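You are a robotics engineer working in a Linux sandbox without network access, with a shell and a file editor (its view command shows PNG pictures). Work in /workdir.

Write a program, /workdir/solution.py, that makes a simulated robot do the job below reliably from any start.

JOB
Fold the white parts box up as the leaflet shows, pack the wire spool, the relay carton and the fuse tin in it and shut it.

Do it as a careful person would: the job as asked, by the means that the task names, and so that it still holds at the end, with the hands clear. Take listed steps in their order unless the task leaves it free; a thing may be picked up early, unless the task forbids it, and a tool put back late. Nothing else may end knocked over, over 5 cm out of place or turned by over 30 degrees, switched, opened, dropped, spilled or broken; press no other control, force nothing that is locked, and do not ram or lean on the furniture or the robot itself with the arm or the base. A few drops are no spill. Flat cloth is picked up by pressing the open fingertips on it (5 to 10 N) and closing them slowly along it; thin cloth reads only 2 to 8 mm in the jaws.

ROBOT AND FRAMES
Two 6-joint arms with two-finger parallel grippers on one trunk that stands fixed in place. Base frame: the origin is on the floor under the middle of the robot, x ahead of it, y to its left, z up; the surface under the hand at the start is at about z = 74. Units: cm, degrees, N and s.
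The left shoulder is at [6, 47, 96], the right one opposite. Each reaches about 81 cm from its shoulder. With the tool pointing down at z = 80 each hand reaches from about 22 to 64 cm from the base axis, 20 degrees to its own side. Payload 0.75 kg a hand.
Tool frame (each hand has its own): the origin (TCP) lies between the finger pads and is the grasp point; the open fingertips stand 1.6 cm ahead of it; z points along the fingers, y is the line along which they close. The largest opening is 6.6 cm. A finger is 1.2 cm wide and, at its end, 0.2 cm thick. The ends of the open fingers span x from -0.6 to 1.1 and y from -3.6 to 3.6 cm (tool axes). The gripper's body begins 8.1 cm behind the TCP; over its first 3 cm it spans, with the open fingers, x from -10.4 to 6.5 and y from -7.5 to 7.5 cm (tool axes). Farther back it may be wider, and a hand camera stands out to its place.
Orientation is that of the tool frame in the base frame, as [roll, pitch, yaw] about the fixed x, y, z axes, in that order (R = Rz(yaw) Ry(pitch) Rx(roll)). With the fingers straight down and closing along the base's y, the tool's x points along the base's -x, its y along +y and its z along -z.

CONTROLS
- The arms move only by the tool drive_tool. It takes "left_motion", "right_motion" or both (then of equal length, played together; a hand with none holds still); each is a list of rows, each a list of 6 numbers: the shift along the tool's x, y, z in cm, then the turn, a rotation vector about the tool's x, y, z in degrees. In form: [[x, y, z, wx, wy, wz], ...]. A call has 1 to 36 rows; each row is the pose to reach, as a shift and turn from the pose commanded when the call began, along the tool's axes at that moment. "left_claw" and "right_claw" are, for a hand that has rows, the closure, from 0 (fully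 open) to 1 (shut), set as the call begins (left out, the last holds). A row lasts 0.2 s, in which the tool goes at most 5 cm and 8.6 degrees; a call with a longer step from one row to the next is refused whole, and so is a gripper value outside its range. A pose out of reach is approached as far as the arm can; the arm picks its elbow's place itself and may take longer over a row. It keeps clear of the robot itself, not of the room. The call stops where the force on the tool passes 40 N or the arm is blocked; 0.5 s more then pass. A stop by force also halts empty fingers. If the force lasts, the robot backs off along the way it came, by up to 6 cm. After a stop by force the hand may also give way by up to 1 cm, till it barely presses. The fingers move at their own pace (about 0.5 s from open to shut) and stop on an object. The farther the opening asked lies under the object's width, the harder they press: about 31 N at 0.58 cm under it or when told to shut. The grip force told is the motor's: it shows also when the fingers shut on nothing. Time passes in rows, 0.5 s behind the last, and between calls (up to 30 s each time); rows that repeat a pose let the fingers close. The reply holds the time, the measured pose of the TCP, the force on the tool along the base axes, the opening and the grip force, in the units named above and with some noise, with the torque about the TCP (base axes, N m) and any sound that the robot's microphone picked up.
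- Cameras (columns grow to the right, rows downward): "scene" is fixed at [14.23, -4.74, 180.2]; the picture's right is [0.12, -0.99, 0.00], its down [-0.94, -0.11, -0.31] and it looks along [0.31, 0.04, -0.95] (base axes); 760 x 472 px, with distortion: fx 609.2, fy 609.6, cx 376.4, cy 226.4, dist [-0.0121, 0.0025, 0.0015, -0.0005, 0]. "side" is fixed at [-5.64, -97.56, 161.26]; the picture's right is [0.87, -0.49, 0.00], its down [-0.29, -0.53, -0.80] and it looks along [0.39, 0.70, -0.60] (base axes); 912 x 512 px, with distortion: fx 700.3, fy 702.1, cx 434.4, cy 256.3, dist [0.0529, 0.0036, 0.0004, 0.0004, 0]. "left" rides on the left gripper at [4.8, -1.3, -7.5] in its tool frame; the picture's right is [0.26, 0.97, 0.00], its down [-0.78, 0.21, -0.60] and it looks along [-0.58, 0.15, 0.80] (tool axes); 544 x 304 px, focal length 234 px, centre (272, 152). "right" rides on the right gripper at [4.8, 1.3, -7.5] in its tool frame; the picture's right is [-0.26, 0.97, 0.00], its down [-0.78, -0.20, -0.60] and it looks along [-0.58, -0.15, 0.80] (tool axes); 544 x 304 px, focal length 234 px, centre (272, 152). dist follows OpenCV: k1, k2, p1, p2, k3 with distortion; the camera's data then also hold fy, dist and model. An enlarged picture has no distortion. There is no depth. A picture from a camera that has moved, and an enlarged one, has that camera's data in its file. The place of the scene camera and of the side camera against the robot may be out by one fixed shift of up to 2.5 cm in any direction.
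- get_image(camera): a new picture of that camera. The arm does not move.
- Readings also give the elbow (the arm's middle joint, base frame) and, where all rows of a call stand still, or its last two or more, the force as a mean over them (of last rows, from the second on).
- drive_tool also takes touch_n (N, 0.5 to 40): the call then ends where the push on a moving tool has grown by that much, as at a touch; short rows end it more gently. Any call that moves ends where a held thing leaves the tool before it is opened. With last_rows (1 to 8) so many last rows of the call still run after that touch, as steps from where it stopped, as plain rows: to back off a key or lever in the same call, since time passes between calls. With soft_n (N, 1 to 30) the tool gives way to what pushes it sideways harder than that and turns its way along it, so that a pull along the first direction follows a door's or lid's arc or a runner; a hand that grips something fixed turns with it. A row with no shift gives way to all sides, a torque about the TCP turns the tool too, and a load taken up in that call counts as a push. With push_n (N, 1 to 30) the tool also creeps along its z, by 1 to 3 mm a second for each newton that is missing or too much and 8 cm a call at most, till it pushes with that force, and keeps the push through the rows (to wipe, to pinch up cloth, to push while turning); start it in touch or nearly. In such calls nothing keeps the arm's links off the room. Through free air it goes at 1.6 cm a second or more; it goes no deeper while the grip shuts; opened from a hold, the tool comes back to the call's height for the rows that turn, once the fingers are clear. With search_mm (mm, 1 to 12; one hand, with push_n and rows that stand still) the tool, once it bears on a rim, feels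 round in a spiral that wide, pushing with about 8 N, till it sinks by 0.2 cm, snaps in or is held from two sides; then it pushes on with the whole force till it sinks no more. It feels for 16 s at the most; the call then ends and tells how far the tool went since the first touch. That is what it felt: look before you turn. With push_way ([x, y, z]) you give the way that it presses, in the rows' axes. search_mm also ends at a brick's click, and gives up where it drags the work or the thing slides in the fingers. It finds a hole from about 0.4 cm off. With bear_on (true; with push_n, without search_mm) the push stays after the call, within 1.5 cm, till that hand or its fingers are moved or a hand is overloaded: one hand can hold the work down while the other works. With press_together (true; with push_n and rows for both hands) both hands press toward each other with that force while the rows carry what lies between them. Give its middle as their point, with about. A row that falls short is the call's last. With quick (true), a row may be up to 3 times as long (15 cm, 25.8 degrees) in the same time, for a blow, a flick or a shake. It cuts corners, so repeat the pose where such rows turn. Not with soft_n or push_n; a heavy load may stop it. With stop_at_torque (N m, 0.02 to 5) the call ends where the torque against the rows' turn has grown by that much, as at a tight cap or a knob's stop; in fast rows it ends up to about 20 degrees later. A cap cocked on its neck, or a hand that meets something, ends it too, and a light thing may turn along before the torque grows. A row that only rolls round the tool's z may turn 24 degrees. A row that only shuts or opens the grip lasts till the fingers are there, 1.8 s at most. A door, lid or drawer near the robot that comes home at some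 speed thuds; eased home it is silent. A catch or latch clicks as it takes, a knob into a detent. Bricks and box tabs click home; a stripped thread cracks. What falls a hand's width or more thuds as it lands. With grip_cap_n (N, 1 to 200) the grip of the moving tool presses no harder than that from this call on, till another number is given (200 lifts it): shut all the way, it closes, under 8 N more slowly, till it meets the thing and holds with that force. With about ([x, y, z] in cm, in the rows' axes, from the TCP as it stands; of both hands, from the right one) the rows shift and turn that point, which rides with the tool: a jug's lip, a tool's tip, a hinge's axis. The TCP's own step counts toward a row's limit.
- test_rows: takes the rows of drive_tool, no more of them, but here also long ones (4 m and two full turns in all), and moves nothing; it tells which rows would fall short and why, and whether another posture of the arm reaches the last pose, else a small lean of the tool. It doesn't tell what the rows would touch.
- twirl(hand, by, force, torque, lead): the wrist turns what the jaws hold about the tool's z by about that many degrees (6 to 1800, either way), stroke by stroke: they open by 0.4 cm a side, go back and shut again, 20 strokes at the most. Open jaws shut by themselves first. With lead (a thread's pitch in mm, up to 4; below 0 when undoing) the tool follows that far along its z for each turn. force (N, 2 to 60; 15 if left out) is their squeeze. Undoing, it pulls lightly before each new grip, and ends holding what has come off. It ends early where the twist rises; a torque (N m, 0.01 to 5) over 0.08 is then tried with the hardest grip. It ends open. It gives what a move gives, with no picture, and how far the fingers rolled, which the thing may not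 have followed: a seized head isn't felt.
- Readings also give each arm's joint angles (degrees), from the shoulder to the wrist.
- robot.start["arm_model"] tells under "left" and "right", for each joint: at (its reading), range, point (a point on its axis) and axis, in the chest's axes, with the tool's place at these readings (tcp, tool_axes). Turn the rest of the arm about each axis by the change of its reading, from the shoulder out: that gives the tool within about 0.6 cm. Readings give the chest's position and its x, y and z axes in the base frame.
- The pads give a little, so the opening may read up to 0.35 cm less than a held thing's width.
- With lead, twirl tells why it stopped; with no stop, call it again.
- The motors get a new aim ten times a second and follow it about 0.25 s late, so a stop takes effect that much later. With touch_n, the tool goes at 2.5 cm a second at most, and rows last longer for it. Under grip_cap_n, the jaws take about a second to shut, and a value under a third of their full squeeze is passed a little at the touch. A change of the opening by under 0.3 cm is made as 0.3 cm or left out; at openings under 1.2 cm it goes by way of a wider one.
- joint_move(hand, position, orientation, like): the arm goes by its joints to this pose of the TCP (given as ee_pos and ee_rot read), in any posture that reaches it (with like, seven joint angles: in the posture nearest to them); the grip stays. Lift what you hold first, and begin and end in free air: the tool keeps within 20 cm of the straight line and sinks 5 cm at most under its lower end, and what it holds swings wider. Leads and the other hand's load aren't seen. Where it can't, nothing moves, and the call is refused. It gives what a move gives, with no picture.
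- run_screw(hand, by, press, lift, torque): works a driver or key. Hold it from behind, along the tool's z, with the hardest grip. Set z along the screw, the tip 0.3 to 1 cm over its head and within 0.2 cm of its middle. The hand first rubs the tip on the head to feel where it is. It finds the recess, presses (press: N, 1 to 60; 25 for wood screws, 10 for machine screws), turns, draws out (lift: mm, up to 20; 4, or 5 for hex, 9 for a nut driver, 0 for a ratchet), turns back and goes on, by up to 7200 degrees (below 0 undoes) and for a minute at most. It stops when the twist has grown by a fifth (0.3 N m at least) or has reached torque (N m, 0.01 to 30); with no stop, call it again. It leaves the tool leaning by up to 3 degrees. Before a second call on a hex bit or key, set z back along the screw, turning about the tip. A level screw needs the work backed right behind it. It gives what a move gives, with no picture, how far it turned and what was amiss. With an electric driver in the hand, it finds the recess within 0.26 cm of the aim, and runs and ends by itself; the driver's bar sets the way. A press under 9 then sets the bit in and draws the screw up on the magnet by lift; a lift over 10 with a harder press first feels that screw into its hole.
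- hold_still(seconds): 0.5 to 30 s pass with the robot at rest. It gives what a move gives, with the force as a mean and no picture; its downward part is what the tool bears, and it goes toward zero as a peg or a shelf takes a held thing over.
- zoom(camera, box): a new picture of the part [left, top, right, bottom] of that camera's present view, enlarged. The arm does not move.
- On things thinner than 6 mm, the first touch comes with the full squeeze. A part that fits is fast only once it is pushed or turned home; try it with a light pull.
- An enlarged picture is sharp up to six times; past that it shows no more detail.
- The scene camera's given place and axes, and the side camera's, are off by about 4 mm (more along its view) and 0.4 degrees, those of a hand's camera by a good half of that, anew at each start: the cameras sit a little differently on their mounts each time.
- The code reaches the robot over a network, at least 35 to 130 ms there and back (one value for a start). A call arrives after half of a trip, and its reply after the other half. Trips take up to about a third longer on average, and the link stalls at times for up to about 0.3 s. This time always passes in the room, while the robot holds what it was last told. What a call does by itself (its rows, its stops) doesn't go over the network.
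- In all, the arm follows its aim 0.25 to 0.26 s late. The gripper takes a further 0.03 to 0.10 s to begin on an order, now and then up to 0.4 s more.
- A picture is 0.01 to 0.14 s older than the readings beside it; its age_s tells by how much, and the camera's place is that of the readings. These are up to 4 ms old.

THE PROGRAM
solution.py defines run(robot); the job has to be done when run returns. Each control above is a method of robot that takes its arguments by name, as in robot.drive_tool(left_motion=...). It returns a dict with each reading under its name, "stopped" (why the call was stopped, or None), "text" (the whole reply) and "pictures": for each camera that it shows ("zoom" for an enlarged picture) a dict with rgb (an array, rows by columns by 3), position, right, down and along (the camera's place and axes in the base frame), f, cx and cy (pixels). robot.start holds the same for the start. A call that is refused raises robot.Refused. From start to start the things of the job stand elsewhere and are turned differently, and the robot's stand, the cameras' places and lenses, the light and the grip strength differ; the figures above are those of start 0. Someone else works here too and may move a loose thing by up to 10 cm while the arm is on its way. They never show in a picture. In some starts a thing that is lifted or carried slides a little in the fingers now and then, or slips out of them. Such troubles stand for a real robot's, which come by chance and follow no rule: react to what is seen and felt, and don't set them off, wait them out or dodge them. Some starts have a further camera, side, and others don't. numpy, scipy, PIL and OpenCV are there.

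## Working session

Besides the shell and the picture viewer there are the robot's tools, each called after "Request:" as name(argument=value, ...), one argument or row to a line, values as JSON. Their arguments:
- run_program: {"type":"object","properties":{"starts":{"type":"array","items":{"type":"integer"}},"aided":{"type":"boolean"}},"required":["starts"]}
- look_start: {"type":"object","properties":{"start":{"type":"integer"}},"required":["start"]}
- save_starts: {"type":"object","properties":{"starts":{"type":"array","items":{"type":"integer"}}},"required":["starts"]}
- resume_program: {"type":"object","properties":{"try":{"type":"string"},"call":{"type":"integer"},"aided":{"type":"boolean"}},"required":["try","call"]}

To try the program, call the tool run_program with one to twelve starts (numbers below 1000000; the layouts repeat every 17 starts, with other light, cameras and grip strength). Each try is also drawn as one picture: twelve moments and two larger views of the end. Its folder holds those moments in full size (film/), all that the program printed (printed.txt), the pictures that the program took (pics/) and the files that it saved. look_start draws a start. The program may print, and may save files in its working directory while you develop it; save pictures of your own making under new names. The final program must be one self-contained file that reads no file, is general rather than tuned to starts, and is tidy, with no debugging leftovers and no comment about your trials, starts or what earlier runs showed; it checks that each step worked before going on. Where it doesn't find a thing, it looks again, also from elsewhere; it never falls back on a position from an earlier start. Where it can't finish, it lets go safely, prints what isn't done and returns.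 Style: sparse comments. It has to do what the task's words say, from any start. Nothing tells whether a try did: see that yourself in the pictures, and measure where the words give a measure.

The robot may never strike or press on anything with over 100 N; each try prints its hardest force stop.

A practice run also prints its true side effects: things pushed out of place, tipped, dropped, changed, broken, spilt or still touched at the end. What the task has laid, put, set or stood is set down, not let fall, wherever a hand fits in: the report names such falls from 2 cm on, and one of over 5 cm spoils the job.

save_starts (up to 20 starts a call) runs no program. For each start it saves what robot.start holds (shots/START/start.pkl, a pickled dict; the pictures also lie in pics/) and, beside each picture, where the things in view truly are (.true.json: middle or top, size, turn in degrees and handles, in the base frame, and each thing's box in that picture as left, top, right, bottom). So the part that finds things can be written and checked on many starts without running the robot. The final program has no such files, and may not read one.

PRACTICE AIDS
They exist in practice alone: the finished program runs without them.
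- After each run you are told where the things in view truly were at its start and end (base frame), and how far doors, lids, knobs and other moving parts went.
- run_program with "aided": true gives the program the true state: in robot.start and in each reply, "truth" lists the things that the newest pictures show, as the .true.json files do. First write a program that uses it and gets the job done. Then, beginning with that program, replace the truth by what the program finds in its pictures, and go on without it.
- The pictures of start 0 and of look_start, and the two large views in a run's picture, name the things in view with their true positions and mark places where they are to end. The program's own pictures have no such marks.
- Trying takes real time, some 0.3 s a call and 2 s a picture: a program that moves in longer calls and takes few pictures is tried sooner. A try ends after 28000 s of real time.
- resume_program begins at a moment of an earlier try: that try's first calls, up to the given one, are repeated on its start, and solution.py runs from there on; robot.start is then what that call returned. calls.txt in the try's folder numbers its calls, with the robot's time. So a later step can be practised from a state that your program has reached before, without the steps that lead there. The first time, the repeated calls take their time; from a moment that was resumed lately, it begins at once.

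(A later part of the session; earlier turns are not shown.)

Request:
run_program(
  starts=[2,5,6,7],
  aided=true,
)

```text
start 2: the program ran to its end; ended at 1230 s after 502 calls; force stops 0; side effects: none; picture: runs/054_start2/film.png
truly, at the start (base frame, cm): white parts box middle [38.8, -8.7, 74.1], turned 14.0 degrees; wire spool middle [36.4, 41.0, 74.9], turned 26.0 degrees; white parts box inside top [38.8, -8.5, 74.3], turned 14.0 degrees; relay carton middle [58.1, -28.0, 74.9], turned -153.0 degrees; fuse tin middle [38.9, -44.9, 74.8], turned -76.0 degrees; white parts box back wall middle [36.4, 1.4, 74.1], turned to -0.0 degrees (shut 90.0, open 0.0); white parts box lid middle [34.0, 10.9, 74.1], turned to 0.0 degrees (shut 90.0, open 0.0); white parts box left back ear middle [25.4, -1.4, 74.1], turned to 0.0 degrees (shut 90.0, open 0.0); white parts box left lid wing middle [24.0, 8.8, 74.1], turned to 0.0 degrees (shut 90.0, open 0.0); white parts box right back ear middle [47.4, 4.0, 74.1], turned to 0.0 degrees (shut 90.0, open 0.0); white parts box right lid wing middle [43.9, 13.6, 74.1], turned to 0.0 degrees (shut 90.0, open 0.0); white parts box lid flap middle [31.8, 19.9, 74.1], turned to 0.0 degrees (shut 90.0, open 0.0); white parts box left side middle [27.8, -11.4, 74.1], turned to -0.0 degrees (shut 90.0, open 0.0); white parts box right side middle [49.8, -6.0, 74.1], turned to -0.0 degrees (shut 90.0, open 0.0); white parts box inner wall middle [42.7, -24.5, 74.1], turned to -0.0 degrees (shut 90.0, open 0.0); white parts box wall top middle [42.0, -21.6, 74.1], turned to -0.0 degrees (shut 90.0, open 0.0)
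truly, at the end (base frame, cm): white parts box middle [37.3, 2.7, 74.1], turned -2.0 degrees; relay carton middle [40.3, 5.0, 75.2], turned -92.0 degrees
truly, parts that move: white parts box back wall turns from 90 (shut) to 0 (open) degrees: -0 at the start, -1.3 to 90.5 on the way, 88.3 at the end; white parts box lid turns from 90 (shut) to 0 (open) degrees: 0 at the start, -2 to 94.1 on the way, 94.1 at the end; white parts box left back ear turns from 90 (shut) to 0 (open) degrees: 0 at the start, -35.3 to 146.5 on the way, 89.5 at the end; white parts box left lid wing turns from 90 (shut) to 0 (open) degrees: 0 at the start, 0 to 164.6 on the way, 98.5 at the end; white parts box right back ear turns from 90 (shut) to 0 (open) degrees: 0 at the start, -18.9 to 150.5 on the way, 89.5 at the end; white parts box right lid wing turns from 90 (shut) to 0 (open) degrees: 0 at the start, 0 to 167.5 on the way, 100.1 at the end; white parts box lid flap turns from 90 (shut) to 0 (open) degrees: 0 at the start, -31.3 to 111.6 on the way, 85.8 at the end; white parts box left side turns from 90 (shut) to 0 (open) degrees: -0 at the start, -0 to 148.5 on the way, 89.6 at the end
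Trying again: the wire spool was not grasped well.
Trying again: the move was stopped: stopped in row 11 (left hand): the held thing left the tool; the commanded pose is now the measured one.

start 5: the program ran to its end; ended at 850 s after 437 calls; force stops 0; side effects: none; picture: runs/054_start5/film.png
truly, at the start (base frame, cm): white parts box middle [43.4, 15.7, 74.1], turned -157.0 degrees; wire spool middle [50.7, 42.8, 74.9], turned 169.0 degrees; white parts box inside top [43.4, 15.5, 74.3], turned -157.0 degrees; relay carton middle [50.8, -29.6, 74.9], turned 57.0 degrees; fuse tin middle [65.4, -20.6, 74.8], turned -118.0 degrees; white parts box right lid wing middle [42.0, -7.2, 74.1], turned to 0.0 degrees (shut 90.0, open 0.0); white parts box right back ear middle [37.0, 1.8, 74.1], turned to 0.0 degrees (shut 90.0, open 0.0); white parts box front wall middle [39.3, 25.2, 74.1], turned to -0.0 degrees (shut 90.0, open 0.0); white parts box right front ear middle [29.0, 20.6, 74.1], turned to -0.0 degrees (shut 90.0, open 0.0); white parts box wall top middle [38.1, 27.9, 74.1], turned to -0.0 degrees (shut 90.0, open 0.0); white parts box inner wall middle [37.0, 30.6, 74.1], turned to -0.0 degrees (shut 90.0, open 0.0); white parts box right side middle [33.0, 11.2, 74.1], turned to -0.0 degrees (shut 90.0, open 0.0); white parts box lid middle [51.3, -2.8, 74.1], turned to 0.0 degrees (shut 90.0, open 0.0); white parts box lid flap middle [55.0, -11.4, 74.1], turned to 0.0 degrees (shut 90.0, open 0.0); white parts box back wall middle [47.4, 6.2, 74.1], turned to -0.0 degrees (shut 90.0, open 0.0); white parts box left front ear middle [49.7, 29.5, 74.1], turned to -0.0 degrees (shut 90.0, open 0.0)
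truly, at the end (base frame, cm): white parts box middle [38.7, 5.7, 74.2], turned 178.0 degrees; wire spool middle [50.7, 42.8, 74.9], turned 169.0 degrees; white parts box inside top [38.7, 5.6, 74.3], turned 178.0 degrees; relay carton middle [47.5, -46.6, 74.9], turned 31.0 degrees; fuse tin middle [65.4, -20.6, 74.8], turned -118.0 degrees; white parts box lid flap middle [37.8, -23.7, 74.2], turned to 0.3 degrees (shut 90.0, open 0.0); white parts box inner wall middle [39.0, 17.8, 78.1], turned to 75.6 degrees (shut 90.0, open 0.0); white parts box wall top middle [39.1, 18.8, 75.6], turned to 29.6 degrees (shut 90.0, open 0.0); white parts box right front ear middle [32.1, 14.0, 77.6], turned to 75.1 degrees (shut 90.0, open 0.0); white parts box right lid wing middle [27.8, -14.4, 74.2], turned to 1.1 degrees (shut 90.0, open 0.0); white parts box front wall middle [39.0, 16.0, 74.7], turned to 12.9 degrees (shut 90.0, open 0.0)
truly, parts that move: white parts box right lid wing turns from 90 (shut) to 0 (open) degrees: 0 at the start, 0 to 1.4 on the way, 1.1 at the end; white parts box right back ear turns from 90 (shut) to 0 (open) degrees: 0 at the start, -36.7 to 0.3 on the way, -13.2 at the end; white parts box front wall turns from 90 (shut) to 0 (open) degrees: -0 at the start, -0.3 to 90.6 on the way, 12.9 at the end; white parts box right front ear turns from 90 (shut) to 0 (open) degrees: -0 at the start, -36.8 to 145.1 on the way, 75.1 at the end; white parts box wall top turns from 90 (shut) to 0 (open) degrees: -0 at the start, -0 to 60.5 on the way, 29.6 at the end; white parts box inner wall turns from 90 (shut) to 0 (open) degrees: -0 at the start, -0 to 146.4 on the way, 75.6 at the end; white parts box right side turns from 90 (shut) to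 0 (open) degrees: -0 at the start, -0 to 148.9 on the way, 71.3 at the end; white parts box lid turns from 90 (shut) to 0 (open) degrees: 0 at the start, -0.3 to 0.8 on the way, 0 at the end
Trying again: the tabs did not click.
Trying again: the tabs did not click.
Trying again: the tabs did not click.
the tabs did not click

start 6: the program ran to its end; ended at 479 s after 236 calls; force stops 0; side effects: none; picture: runs/054_start6/film.png
truly, at the start (base frame, cm): white parts box middle [41.3, 2.3, 74.1], turned -164.0 degrees; wire spool middle [48.2, 32.7, 74.9], turned 70.0 degrees; white parts box inside top [41.4, 2.2, 74.3], turned -164.0 degrees; relay carton middle [33.4, -30.1, 74.9], turned -161.0 degrees; fuse tin middle [32.7, -38.5, 74.8], turned -175.0 degrees; white parts box front wall middle [38.5, 12.3, 74.1], turned to -0.0 degrees (shut 90.0, open 0.0); white parts box wall top middle [37.7, 15.1, 74.1], turned to -0.0 degrees (shut 90.0, open 0.0); white parts box right front ear middle [27.6, 9.1, 74.1], turned to -0.0 degrees (shut 90.0, open 0.0); white parts box inner wall middle [36.9, 18.0, 74.1], turned to -0.0 degrees (shut 90.0, open 0.0); white parts box right side middle [30.4, -0.7, 74.1], turned to -0.0 degrees (shut 90.0, open 0.0); white parts box left front ear middle [49.4, 15.3, 74.1], turned to -0.0 degrees (shut 90.0, open 0.0); white parts box right back ear middle [33.2, -10.6, 74.1], turned to 0.0 degrees (shut 90.0, open 0.0); white parts box right lid wing middle [37.0, -20.1, 74.1], turned to 0.0 degrees (shut 90.0, open 0.0); white parts box left side middle [52.2, 5.4, 74.1], turned to -0.0 degrees (shut 90.0, open 0.0); white parts box back wall middle [44.1, -7.6, 74.1], turned to -0.0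 degrees (shut 90.0, open 0.0); white parts box lid middle [46.8, -17.0, 74.1], turned to 0.0 degrees (shut 90.0, open 0.0)
truly, at the end (base frame, cm): white parts box middle [41.3, 2.3, 74.1], turned -164.0 degrees; wire spool middle [48.2, 32.7, 74.9], turned 70.0 degrees; white parts box inside top [41.4, 2.2, 74.3], turned -164.0 degrees; relay carton middle [33.4, -30.1, 74.9], turned -161.0 degrees; fuse tin middle [32.7, -38.5, 74.8], turned -175.0 degrees; white parts box right lid wing middle [37.0, -20.1, 74.1], turned to 0.0 degrees (shut 90.0, open 0.0); white parts box inner wall middle [36.9, 18.0, 74.1], turned to -0.0 degrees (shut 90.0, open 0.0); white parts box lid flap middle [49.3, -26.0, 74.1], turned to 0.0 degrees (shut 90.0, open 0.0); white parts box wall top middle [37.7, 15.1, 74.1], turned to -0.0 degrees (shut 90.0, open 0.0)
truly, parts that move: white parts box front wall turns from 90 (shut) to 0 (open) degrees: -0 at the start, -0 to -0 on the way, -0 at the end; white parts box wall top turns from 90 (shut) to 0 (open) degrees: -0 at the start, -0 to -0 on the way, -0 at the end; white parts box right front ear turns from 90 (shut) to 0 (open) degrees: -0 at the start, -0 to -0 on the way, -0 at the end; white parts box inner wall turns from 90 (shut) to 0 (open) degrees: -0 at the start, -0 to -0 on the way, -0 at the end; white parts box right side turns from 90 (shut) to 0 (open) degrees: -0 at the start, -0 to -0 on the way, -0 at the end; white parts box left front ear turns from 90 (shut) to 0 (open) degrees: -0 at the start, -0 to -0 on the way, -0 at the end; white parts box right back ear turns from 90 (shut) to 0 (open) degrees: 0 at the start, 0 to 0 on the way, 0 at the end; white parts box right lid wing turns from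 90 (shut) to 0 (open) degrees: 0 at the start, 0 to 0 on the way, 0 at the end
Trying again: the relay carton does not lie still.
Trying again: the relay carton does not lie still.
Trying again: the relay carton does not lie still.
the relay carton does not lie still

start 7: the program ran to its end; ended at 997 s after 408 calls; force stops 4, the hardest at 40 N; side effects: none; picture: runs/054_start7/film.png
truly, at the start (base frame, cm): white parts box middle [46.0, -1.4, 74.1], turned 172.0 degrees; wire spool middle [38.2, 43.4, 74.9], turned 162.0 degrees; white parts box inside top [45.9, -1.6, 74.3], turned 172.0 degrees; relay carton middle [58.8, -34.5, 74.9], turned 71.0 degrees; fuse tin middle [65.6, -20.0, 74.8], turned 46.0 degrees; white parts box right front ear middle [36.2, 10.3, 74.1], turned to -0.0 degrees (shut 90.0, open 0.0); white parts box right lid wing middle [32.9, -20.2, 74.1], turned to 0.0 degrees (shut 90.0, open 0.0); white parts box lid middle [43.1, -21.4, 74.1], turned to 0.0 degrees (shut 90.0, open 0.0); white parts box right side middle [34.8, 0.2, 74.1], turned to -0.0 degrees (shut 90.0, open 0.0); white parts box lid flap middle [41.8, -30.6, 74.1], turned to 0.0 degrees (shut 90.0, open 0.0); white parts box wall top middle [47.9, 11.7, 74.1], turned to -0.0 degrees (shut 90.0, open 0.0); white parts box front wall middle [47.4, 8.8, 74.1], turned to -0.0 degrees (shut 90.0, open 0.0); white parts box right back ear middle [33.3, -10.0, 74.1], turned to 0.0 degrees (shut 90.0, open 0.0); white parts box inner wall middle [48.3, 14.7, 74.1], turned to -0.0 degrees (shut 90.0, open 0.0); white parts box back wall middle [44.5, -11.7, 74.1], turned to -0.0 degrees (shut 90.0, open 0.0); white parts box left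 lid wing middle [53.2, -23.1, 74.1], turned to 0.0 degrees (shut 90.0, open 0.0)
truly, at the end (base frame, cm): white parts box middle [37.9, -2.5, 74.1], turned -177.0 degrees; wire spool middle [38.0, -5.7, 75.2], turned 165.0 degrees; white parts box inside top [37.9, -2.6, 74.3], turned -177.0 degrees; relay carton middle [58.8, -34.5, 74.9], turned 71.0 degrees; fuse tin middle [65.6, -20.0, 74.8], turned 46.0 degrees; white parts box lid flap middle [39.2, -30.6, 76.7], turned to 65.1 degrees (shut 90.0, open 0.0); white parts box right lid wing middle [31.0, -23.2, 76.5], turned to 98.2 degrees (shut 90.0, open 0.0); white parts box lid middle [38.9, -22.6, 74.5], turned to -0.6 degrees (shut 90.0, open 0.0); white parts box left lid wing middle [46.7, -22.5, 76.5], turned to 100.1 degrees (shut 90.0, open 0.0)
truly, parts that move: white parts box right front ear turns from 90 (shut) to 0 (open) degrees: -0 at the start, -31.2 to 147.6 on the way, 89.6 at the end; white parts box right lid wing turns from 90 (shut) to 0 (open) degrees: 0 at the start, -0.4 to 163.9 on the way, 98.2 at the end; white parts box lid turns from 90 (shut) to 0 (open) degrees: 0 at the start, -0.6 to 13.8 on the way, -0.6 at the end; white parts box right side turns from 90 (shut) to 0 (open) degrees: -0 at the start, -0 to 147.6 on the way, 88.9 at the end; white parts box lid flap turns from 90 (shut) to 0 (open) degrees: 0 at the start, -28.8 to 111.5 on the way, 65.1 at the end; white parts box wall top turns from 90 (shut) to 0 (open) degrees: -0 at the start, -0 to 87.4 on the way, 84.9 at the end; white parts box front wall turns from 90 (shut) to 0 (open) degrees: -0 at the start, -0.3 to 90.6 on the way, 89.5 at the end; white parts box right back ear turns from 90 (shut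) to 0 (open) degrees: 0 at the start, -31.1 to 150.4 on the way, 89.2 at the end
Trying again: the move was stopped: stopped in row 3 (left hand): the force on the tool passed its limit at 40 N (the readings are from after the stop); the commanded pose is now the measured one.
Trying again: the move was stopped: stopped in row 10 (left hand): the force on the tool passed its limit at 40 N (the readings are from after the stop); the commanded pose is now the measured one.
Trying again: the move was stopped: stopped in row 10 (left hand): the force on the tool passed its limit at 40 N (the readings are from after the stop); the commanded pose is now the measured one.
the move was stopped: stopped in row 10 (left hand): the force on the tool passed its limit at 40 N (the readings are from after the stop); the commanded pose is now the measured one
```

```bash
cd /workdir; dev/o
```

```text
#### 054_start2

[0 finding the box n0 t0] 14 0.26 
[1 making room n49 t102] 56:wire 1.37 d0.2 e0.1 | 59 grasped: e[ 0.6 0.1 -0.2] F[ 1 -0 0] op 0.0 | RETRY 59 the wire spool was not grasped well
68:s1.00 s+0 s-0 fe+0 fe-2 be+0 be-0 fw0 iw0 bw0 lid0 w+0 w-0 flap0 | 75:wire 1.37 d0.1 e0.1 | 78 grasped: e[ 0.2 0.2 -0.1] F[-0 -1 3] op 4.71 | !! 79 ['stopped in row 11 (left hand): the held thing left the tool; the commanded pose is now the measured one'] | RETRY 80 the move was stopped: stopped in row 11 (left hand): the held thing left the tool; the commanded pose is now the measured one
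89:s1.00 s+0 s-0 fe+0 fe-2 be+0 be-0 fw0 iw0 bw0 lid0 w+0 w-0 flap0 | 96:wire 1.33 d0.1 e0.1 | 99 grasped: e[ 0.2 0.1 -0.1] F[-1 -0 4] op 4.71 | 101 set down: e[ 0.2 -0 -0 ] F[-1 -0 0] op 4.71 | 
[2 sides up n106 t237] 109:s97 | 113:s93 | 116:s94 | 120:s92 | 130:s95 s-0 | 139:s96 s-10 | 148:s99 s-18 | 154:s80 s-85 | 
[3 sides up n155 t338] 159:s74 | 163:s82 | 173:s80 s+0 | 182:s80 s+12 | 191:s73 s+30 | 197:s54R12 s+98(88) | 
[4 front ears in n198 t439] 207:s49R12 fe+0(-17)BAD | 218:s55R12 fe+88 | 
[5 front ears in n218 t490] 222:s57R12 fe--8 | 233:s52R12 fe-88 | 
[6 front wall up and locked n233 t541] 241:s62 iw0 | 250:s61 iw5 | 259:s62 iw20 | 268 clamped: s+=88 s-=87 fe+=90 fe-=90 be+=-17 be-=-6 fw=91 wt=56 iw=123 e[0.1 0.3 0.7] F[ 1 -1 6] op 0.87 | !! 275 ['heard: click, click'] | 275 slid: wt=81 iw=99 e[ 0.1 0.1 -0.2] F[-1 2 20] op 0.87 | 
[7 back ears in n278 t627] 285:s63 | 292:s61 be--8 | 303:s59R12 be-90 | 
[8 back ears in n303 t683] 307:s75 be+-15 | 318:s75 be+88 | 
[9 back wall up n318 t727] 323:s72 flap0 | 332:s70 flap12 | 341:s75 flap32 | 346 back up: tilt 2 s-=90 wt=85 iw=94 lid=13 flap=33 e[-0.4 -0 0.1] F[1 1 1] op 3.08 | 351:s71 bw42 lid0 flap32 | 
[10 wings in n351 t802] 363:s68 bw40 lid0 flap-10(-4) w-85 | 
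[11 wings in n363 t844] 374:s66 bw39 lid1 flap-2 w+88 | 
[12 flap in n374 t886] 384:s71 bw1 flap62 | 
[13 wings creased n384 t923] 392:s62 w-98 | 
[14 wings creased n392 t955] 400:s63 w+98 | 
[15 wire spool packed n400 t988] 403:s66 | 406:wire 1.26 d0.2 e0.3 | 409 grasped: e[ 0.1 0 -0.2] F[-0 0 3] op 4.67 | 411 set down: e[ 0.4 -0.1 -0.2] F[ 0 -0 0] op 4.67 | 
[16 relay carton packed n416 t1020] 419:s65 | 422:rela 0.70 d0.4 e0.3 | 425:rela 1.42 d0.6 e0.3 | 428 grasped: e[ 0.3 -0.1 -0.4] F[ 3 -1 2] op 3.91 | 430 set down: e[ 0.1 -0 -0.1] F[-1 -0 1] op 3.91 | 437:s65 | 440:rela 0.78 d0.4 e0.4 | 443 grasped: e[ 0.1 0.1 -0.1] F[-2 0 5] op 3.91 | 445 set down: e[ 0.4 -0.1 0 ] F[ 4 -5 5] op 3.91 | 
[17 fuse tin packed n450 t1095] 452:s52R12 | 455:fuse 0.80 d0.4 e0.3 | 458 grasped: e[ 0.2 0.2 -0.2] F[-0 -0 2] op 3.65 | 460 set down: e[ 0.1 0 -0.1] F[-0 0 2] op 3.65 | 
[18 lid shut n465 t1123] 466:s55R12 | 479:s60 bw11 lid0 flap62 | 482 closing: be-=90 bw=90 lid=53 w+=98 w-=100 flap=64 e[-0.3 0.3 -0.1] F[2 3 3] op 3.0 | 487:s47R12 lid53 flap72(64) | 488 flap pushed: be+=90 flap=106 e[-0.2 -0.1 -0.1] F[ 3 -5 1] op 2.96 | 490 tucked: lid=76 flap=98 e[-0.2 -0.2 -0.1] F[-1 -2 3] op 2.96 | 493 pressed: bw=88 lid=92 flap=87 e[ 0 0.2 -0.3] F[0 1 3] op 3.0 | 500:s55R12 e0.4 lid98(94) | 
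DONE 500 1225.5
#### 054_start5

[0 finding the box n0 t0] 14 0.26 
[1 making room n49 t97] 56:rela 1.52 d0.1 e0.2 | 59 grasped: e[ 0.2 0.1 -0.2] F[ 2 -0 4] op 3.92 | 61 set down: e[-0.1 0 -0.1] F[-0 -0 1] op 3.92 | 
[2 sides up n66 t136] 69:s85 | 73:s91R4 | 76:s89 | 80:s90 | 90:s82 s-0 | 99:s93 s-12 | 108:s92 s-25 | 114:s69 s-85 | 
[3 sides up n115 t242] 119:s69 | 123:s67 | 133:s73 s+0 | 142:s77 s+12 | 151:s71 s+30 | 157:s69 s+95(88) | 
[4 front ears in n158 t332] 167:s55R12 e0.4 fe+0(-18)BAD | 178:s60R12 fe+88 | 
[5 front ears in n178 t383] 182:s57R12 fe--8 | 193:s60R12 fe-88 | 
[6 front wall up and locked n193 t431] 201:s63 iw0 | 210:s63 iw5 | 219:s60R12 iw20 | 228 clamped: s+=88 s-=87 fe+=90 fe-=90 be+=-18 be-=-7 fw=91 wt=56 iw=123 e[0.1 0.1 0.5] F[ 3 -2 6] op 0.86 | 235 slid: wt=60 iw=119 e[ 0.3 0 -0.8] F[-3 6 12] op 0.94 | 242 slid: e[ 0.4 0 -0.7] F[-2 3 14] op 0.94 | 249 slid: e[ 0.2 -0.1 -0.5] F[-6 6 15] op 0.94 | RETRY 253 the tabs did not click
264:s78R4 s+88 s-85 fe+85 fe-88 be+-15 be--8 fw92 iw20 bw0 lid-1 w+0 w-0 flap0 | 267:s72 | 271:s68R4 | 274:s70 | 278:s62 | 287:s67 iw28(83)BAD | 296 clamped: fe+=86 fw=12 wt=43 iw=127 e[ 0.2 0.1 -0.4] F[1 2 2] op 0.18 | 303 slid: s+=92 s-=92 fe+=91 fw=4 iw=131 e[ 0.3 0.1 -0.7] F[-0 2 18] op 0.25 | 310 slid: fe-=88 fw=13 wt=34 iw=83 e[ 0.2 -0.1 -1 ] F[-4 4 12] op 0.29 | 317 slid: wt=31 iw=79 e[ 0.2 0 -0.8] F[-3 3 13] op 0.29 | RETRY 321 the tabs did not click
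332:s78 s+88 s-85 fe+85 fe-85 be+-15 be--8 fw32(13)BAD iw85(76) bw1 lid-1 w+0 w-0 flap0 | 340:s75 iw110(84)BAD | 349 clamped: s+=88 s-=88 fe+=87 fe-=92 wt=43 iw=126 e[ 0.2 0.1 -0.2] F[1 1 5] op 0.25 | 356 slid: s+=92 s-=92 fe+=92 fw=7 e[ 0.2 0.2 -0.3] F[-1 1 21] op 0.22 | 363 slid: s+=66 fe+=79 fe-=89 be+=-12 fw=13 wt=33 iw=83 e[ 0.2 -0.1 -1.1] F[-4 4 12] op 0.29 | 370 slid: wt=30 iw=78 e[ 0.1 0.1 -0.7] F[-3 5 15] op 0.29 | RETRY 374 the tabs did not click
385:s87 s+70 s-85 fe+80 fe-90 be+-12 be--8 fw18(13) iw100(74)BAD bw1 lid-1 w+0 w-0 flap0 | 393:s80 iw105(82)BAD | 402 clamped: s+=74 s-=90 fe+=86 fw=11 wt=42 iw=126 e[ 0.3 0 -0.3] F[1 1 2] op 0.18 | 409 slid: s+=70 s-=92 fw=3 iw=130 e[ 0.4 0.1 -0.7] F[-4 5 14] op 0.25 | 416 slid: s+=66 fe+=82 be+=-10 fw=13 wt=34 iw=83 e[ 0.4 -0 -0.8] F[-1 1 16] op 0.25 | 423 slid: s+=63 wt=31 iw=78 e[ 0.4 -0 -0.6] F[ 0 2 18] op 0.25 | RETRY 427 the tabs did not click
FAILED the tabs did not click
#### 054_start6

[0 finding the box n0 t0] 14 0.27 
[1 making room n49 t98] 56:rela 0.13 None | 64:rela 0.13 None | 72:rela 0.18 None | 80:rela 0.19 None | 88:rela 0.19 None | RETRY 88 the relay carton does not lie still
96:s1.00 s+0 s-0 fe+0 fe-2 be+0 be-0 fw0 iw0 bw0 lid0 w+0 w-0 flap0 | 103:rela 0.15 None | 111:rela 0.14 None | 119:rela 0.15 None | 127:rela 0.12 None | 135:rela 0.15 None | RETRY 135 the relay carton does not lie still
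143:s1.00 s+0 s-0 fe+0 fe-2 be+0 be-0 fw0 iw0 bw0 lid0 w+0 w-0 flap0 | 150:rela 0.19 None | 158:rela 0.19 None | 166:rela 0.17 None | 174:rela 0.12 None | 182:rela 0.12 None | RETRY 182 the relay carton does not lie still
190:s1.00 s+-2 s-0 fe+0 fe-2 be+0 be-0 fw0 iw0 bw0 lid0 w+0 w-0 flap0 | 197:rela 0.14 None | 205:rela 0.15 None | 213:rela 0.13 None | 221:rela 0.16 None | 229:rela 0.17 None | RETRY 229 the relay carton does not lie still
FAILED the relay carton does not lie still
#### 054_start7

[0 finding the box n0 t0] 14 0.26 
[1 making room n49 t100] 
[2 sides up n53 t111] 56:s95 | 60:s97 | 63:s94 | 67:s96 | 77:s97 s-0 | 86:s97 s-5 | 95:s98 s-20 | 101:s78 s-82 | 
[3 sides up n102 t218] 106:s85 | 110:s90 | 120:s85 s+0 | 129:s83 s+12 | 138:s71 s+30 | 144:s64 s+85 | 
[4 front ears in n145 t313] 153:s65 fe+-15 | 164:s66 fe+90 | 
[5 front ears in n164 t360] 168:s64 fe-0 | 179:s64 fe-88 | 
[6 front wall up and locked n179 t398] 188:s66 iw0 | 197:s65 iw5 | 206:s65 iw18 | 215 clamped: s+=88 s-=88 fe+=90 fe-=90 be+=-15 fw=91 wt=57 iw=122 e[-0 0.3 0.7] F[ 3 -1 6] op 0.86 | !! 222 ['heard: click, click'] | 222 slid: wt=80 iw=100 e[-0 -0 -0.2] F[-2 3 18] op 0.86 | 
[7 back ears in n225 t483] 232:s62 | 239:s68 be-0 | 250:s54R12 be-90 | 
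[8 back ears in n250 t538] 254:s67 be+-12 | 265:s64 be+90 | 
[9 back wall up n265 t584] 270:s69 flap0 | 279:s68 flap8 | 288:s68 flap25 | 293 back up: wt=85 iw=94 lid=14 flap=27 e[-0.3 -0.1 0.5] F[1 2 2] op 2.96 | 298:s66 bw42 lid0 flap28 | 
[10 wings in n298 t660] 310:s65 bw43 lid0 flap-8 w-88 | 
[11 wings in n310 t702] 321:s62 bw42 lid1 flap0 w+88 | 
[12 flap in n321 t741] 331:s61 bw0 flap62 | 
[13 wings creased n331 t779] 339:s59R12 w-100 | 
[14 wings creased n339 t810] 347:s59R12 w+98 | 
[15 wire spool packed n347 t848] 350:s58R12 | 354:wire 1.22 d0.2 e0.3 | 357 grasped: e[ 0.1 -0 -0.2] F[ 2 -0 3] op 4.72 | 359 set down: e[ 0.1 -0.2 -0.2] F[ 1 -4 5] op 4.72 | 
[16 relay carton packed n364 t887] 366:s51R12 | !! 368 ['stopped in row 3 (left hand): the force on the tool passed its limit at 40 N (the readings are from after the stop); the command | RETRY 368 the move was stopped: stopped in row 3 (left hand): the force on the tool passed its limit at 40 N (the readings are from after the stop); the commanded pose is now the measured one
376:s60R12 s+12 s-110 fe+28 fe-80 be+85 be-90 fw88 iw102 bw0 lid1 w+70(98)BAD w-100 flap62 | 378:s54R12 | !! 379 ['stopped in row 10 (left hand): the force on the tool passed its limit at 40 N (the readings are from after the stop); the comman | RETRY 379 the move was stopped: stopped in row 10 (left hand): the force on the tool passed its limit at 40 N (the readings are from after the stop); the commanded pose is now the measured one
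387:s62 s+12 s-110 fe+28 fe-80 be+85 be-92 fw90 iw100 bw1 lid0 w+70(98)BAD w-100 flap62 | 389:s55R12 | !! 390 ['stopped in row 10 (left hand): the force on the tool passed its limit at 40 N (the readings are from after the stop); the comman | RETRY 390 the move was stopped: stopped in row 10 (left hand): the force on the tool passed its limit at 40 N (the readings are from after the stop); the commanded pose is now the measured one
398:s62 s+12 s-110 fe+25 fe-80 be+85 be-90 fw90 iw100 bw1 lid0 w+72(98)BAD w-100 flap62 | 400:s55R12 | !! 401 ['stopped in row 10 (left hand): the force on the tool passed its limit at 40 N (the readings are from after the stop); the comman | RETRY 401 the move was stopped: stopped in row 10 (left hand): the force on the tool passed its limit at 40 N (the readings are from after the stop); the commanded pose is now the measured one
FAILED the move was stopped: stopped in row 10 (left hand): the force on the tool passed its limit at 40 N (the readings are from after the stop); the commanded pose is now the measured one
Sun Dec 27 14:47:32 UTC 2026
```

```bash
cd /workdir; ls runs | tail -5; dev/m 054_start6 3 600 1 56 64 72; cp v/m.png v/a.png; dev/m 054_start7 3 600 0.8 354-380
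```

```text
053_start1
054_start2
054_start5
054_start6
054_start7
3
5
```

View /workdir/v/a.png

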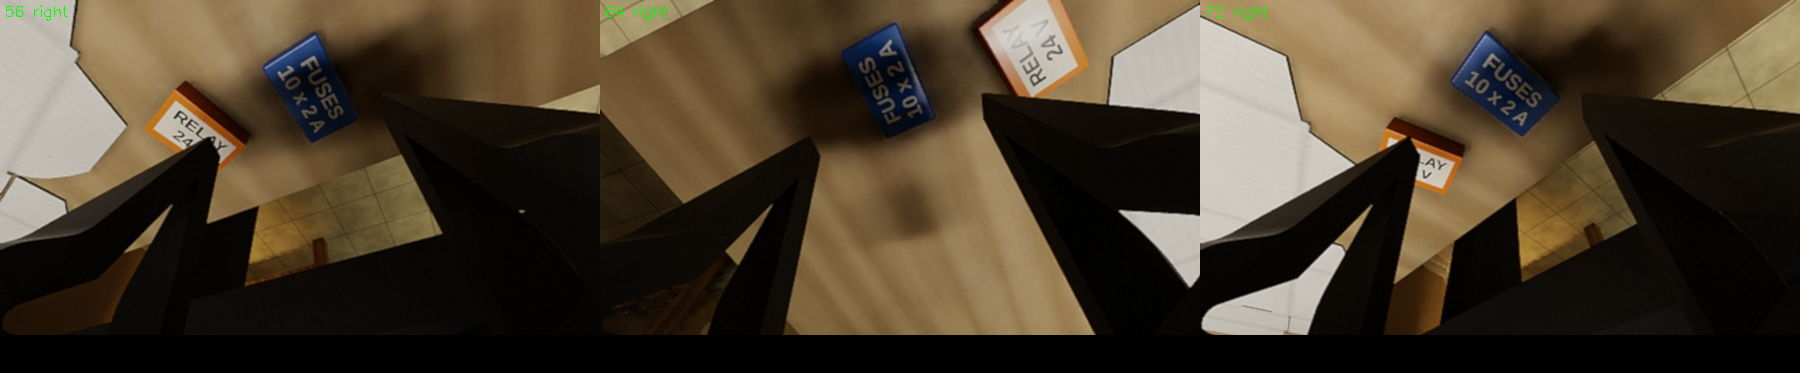

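View /workdir/v/m.png

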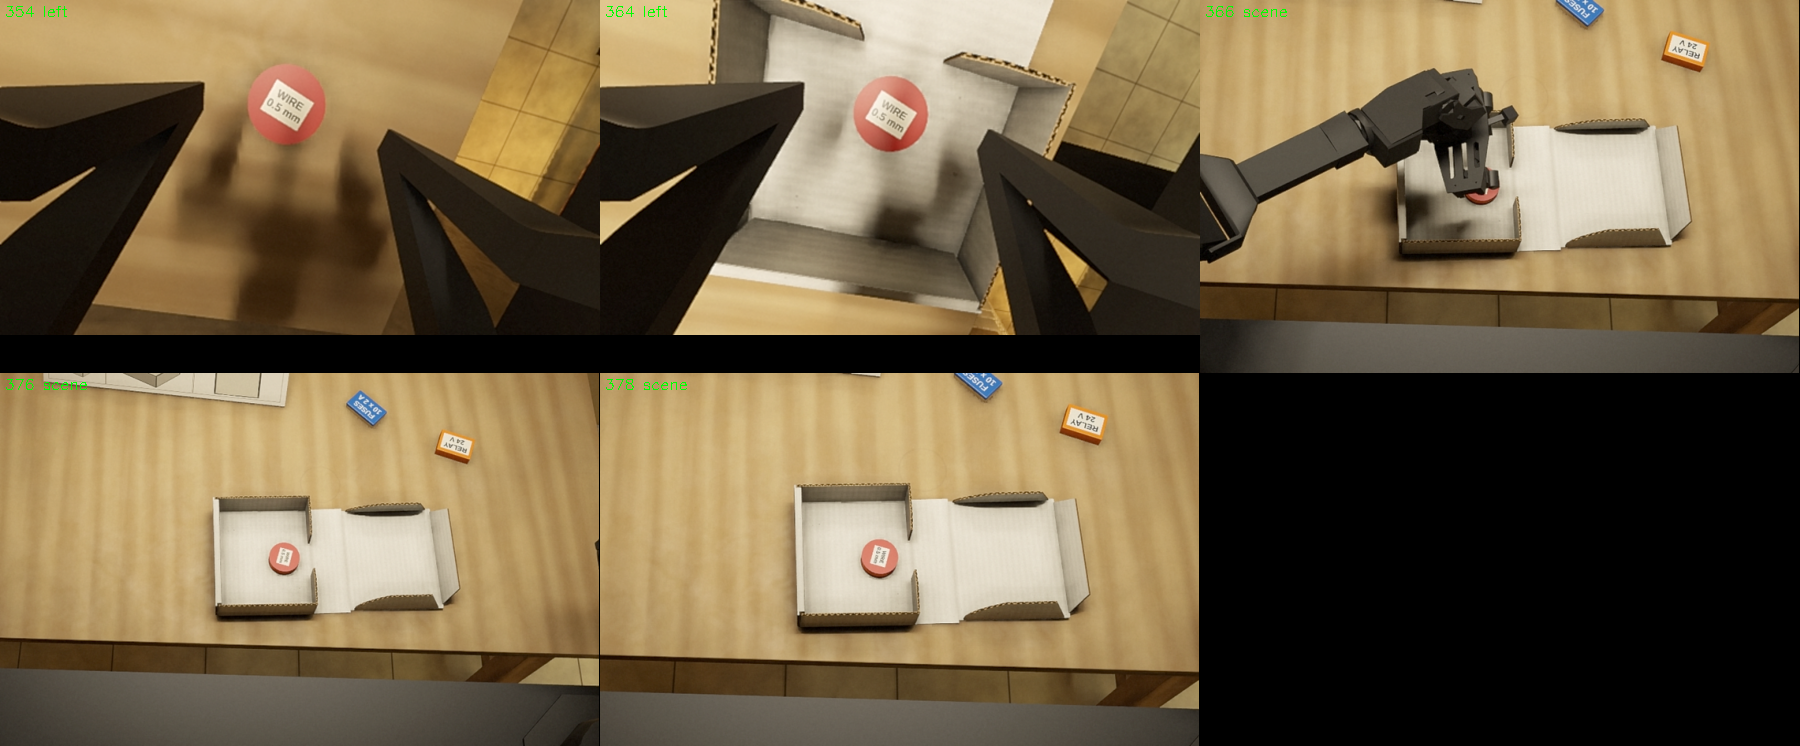

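```bash
cd /workdir; ls; ls dev src; wc -l src/*; ls -d */ | head -50
```

```text
__pycache__
dev
pics
runs
shots
solution.py
src
start0
v
dev:
L.py
V.py
at
c_fold_old.py
cal4.pkl
e1.py
e10.py
e11.py
e12.py
e2.py
e3.py
e4.py
e5.py
e6.py
e7.py
e8.py
e9.py
flat.py
geo.py
kin.py
lib0.py
lib1.py
m
mk
mk.sh
mock.py
mock_more.py
mont.py
o
reach.py
rect.py
t.py
tr.py
v1.py
v10.py
v11.py
v12.py
v2.py
v3.py
v4.py
v5.py
v6.py
v7.py
v8.py
v9.py
w1.py
w2.py
w3.py
w4.py
x1.py
x2.py
x3.py
x4.py
x5.py
x6.py
x7.py
x8.py
x9.py
z_dev_old.py

src:
a_core.py
b_see.py
b_things.py
b_tune.py
c_fold.py
d_job.py
y_state.py
z_dev.py
  317 src/a_core.py
  231 src/b_see.py
   62 src/b_things.py
  123 src/b_tune.py
  445 src/c_fold.py
  329 src/d_job.py
    1 src/y_state.py
  101 src/z_dev.py
 1609 total
__pycache__/
dev/
pics/
runs/
shots/
src/
start0/
v/
```

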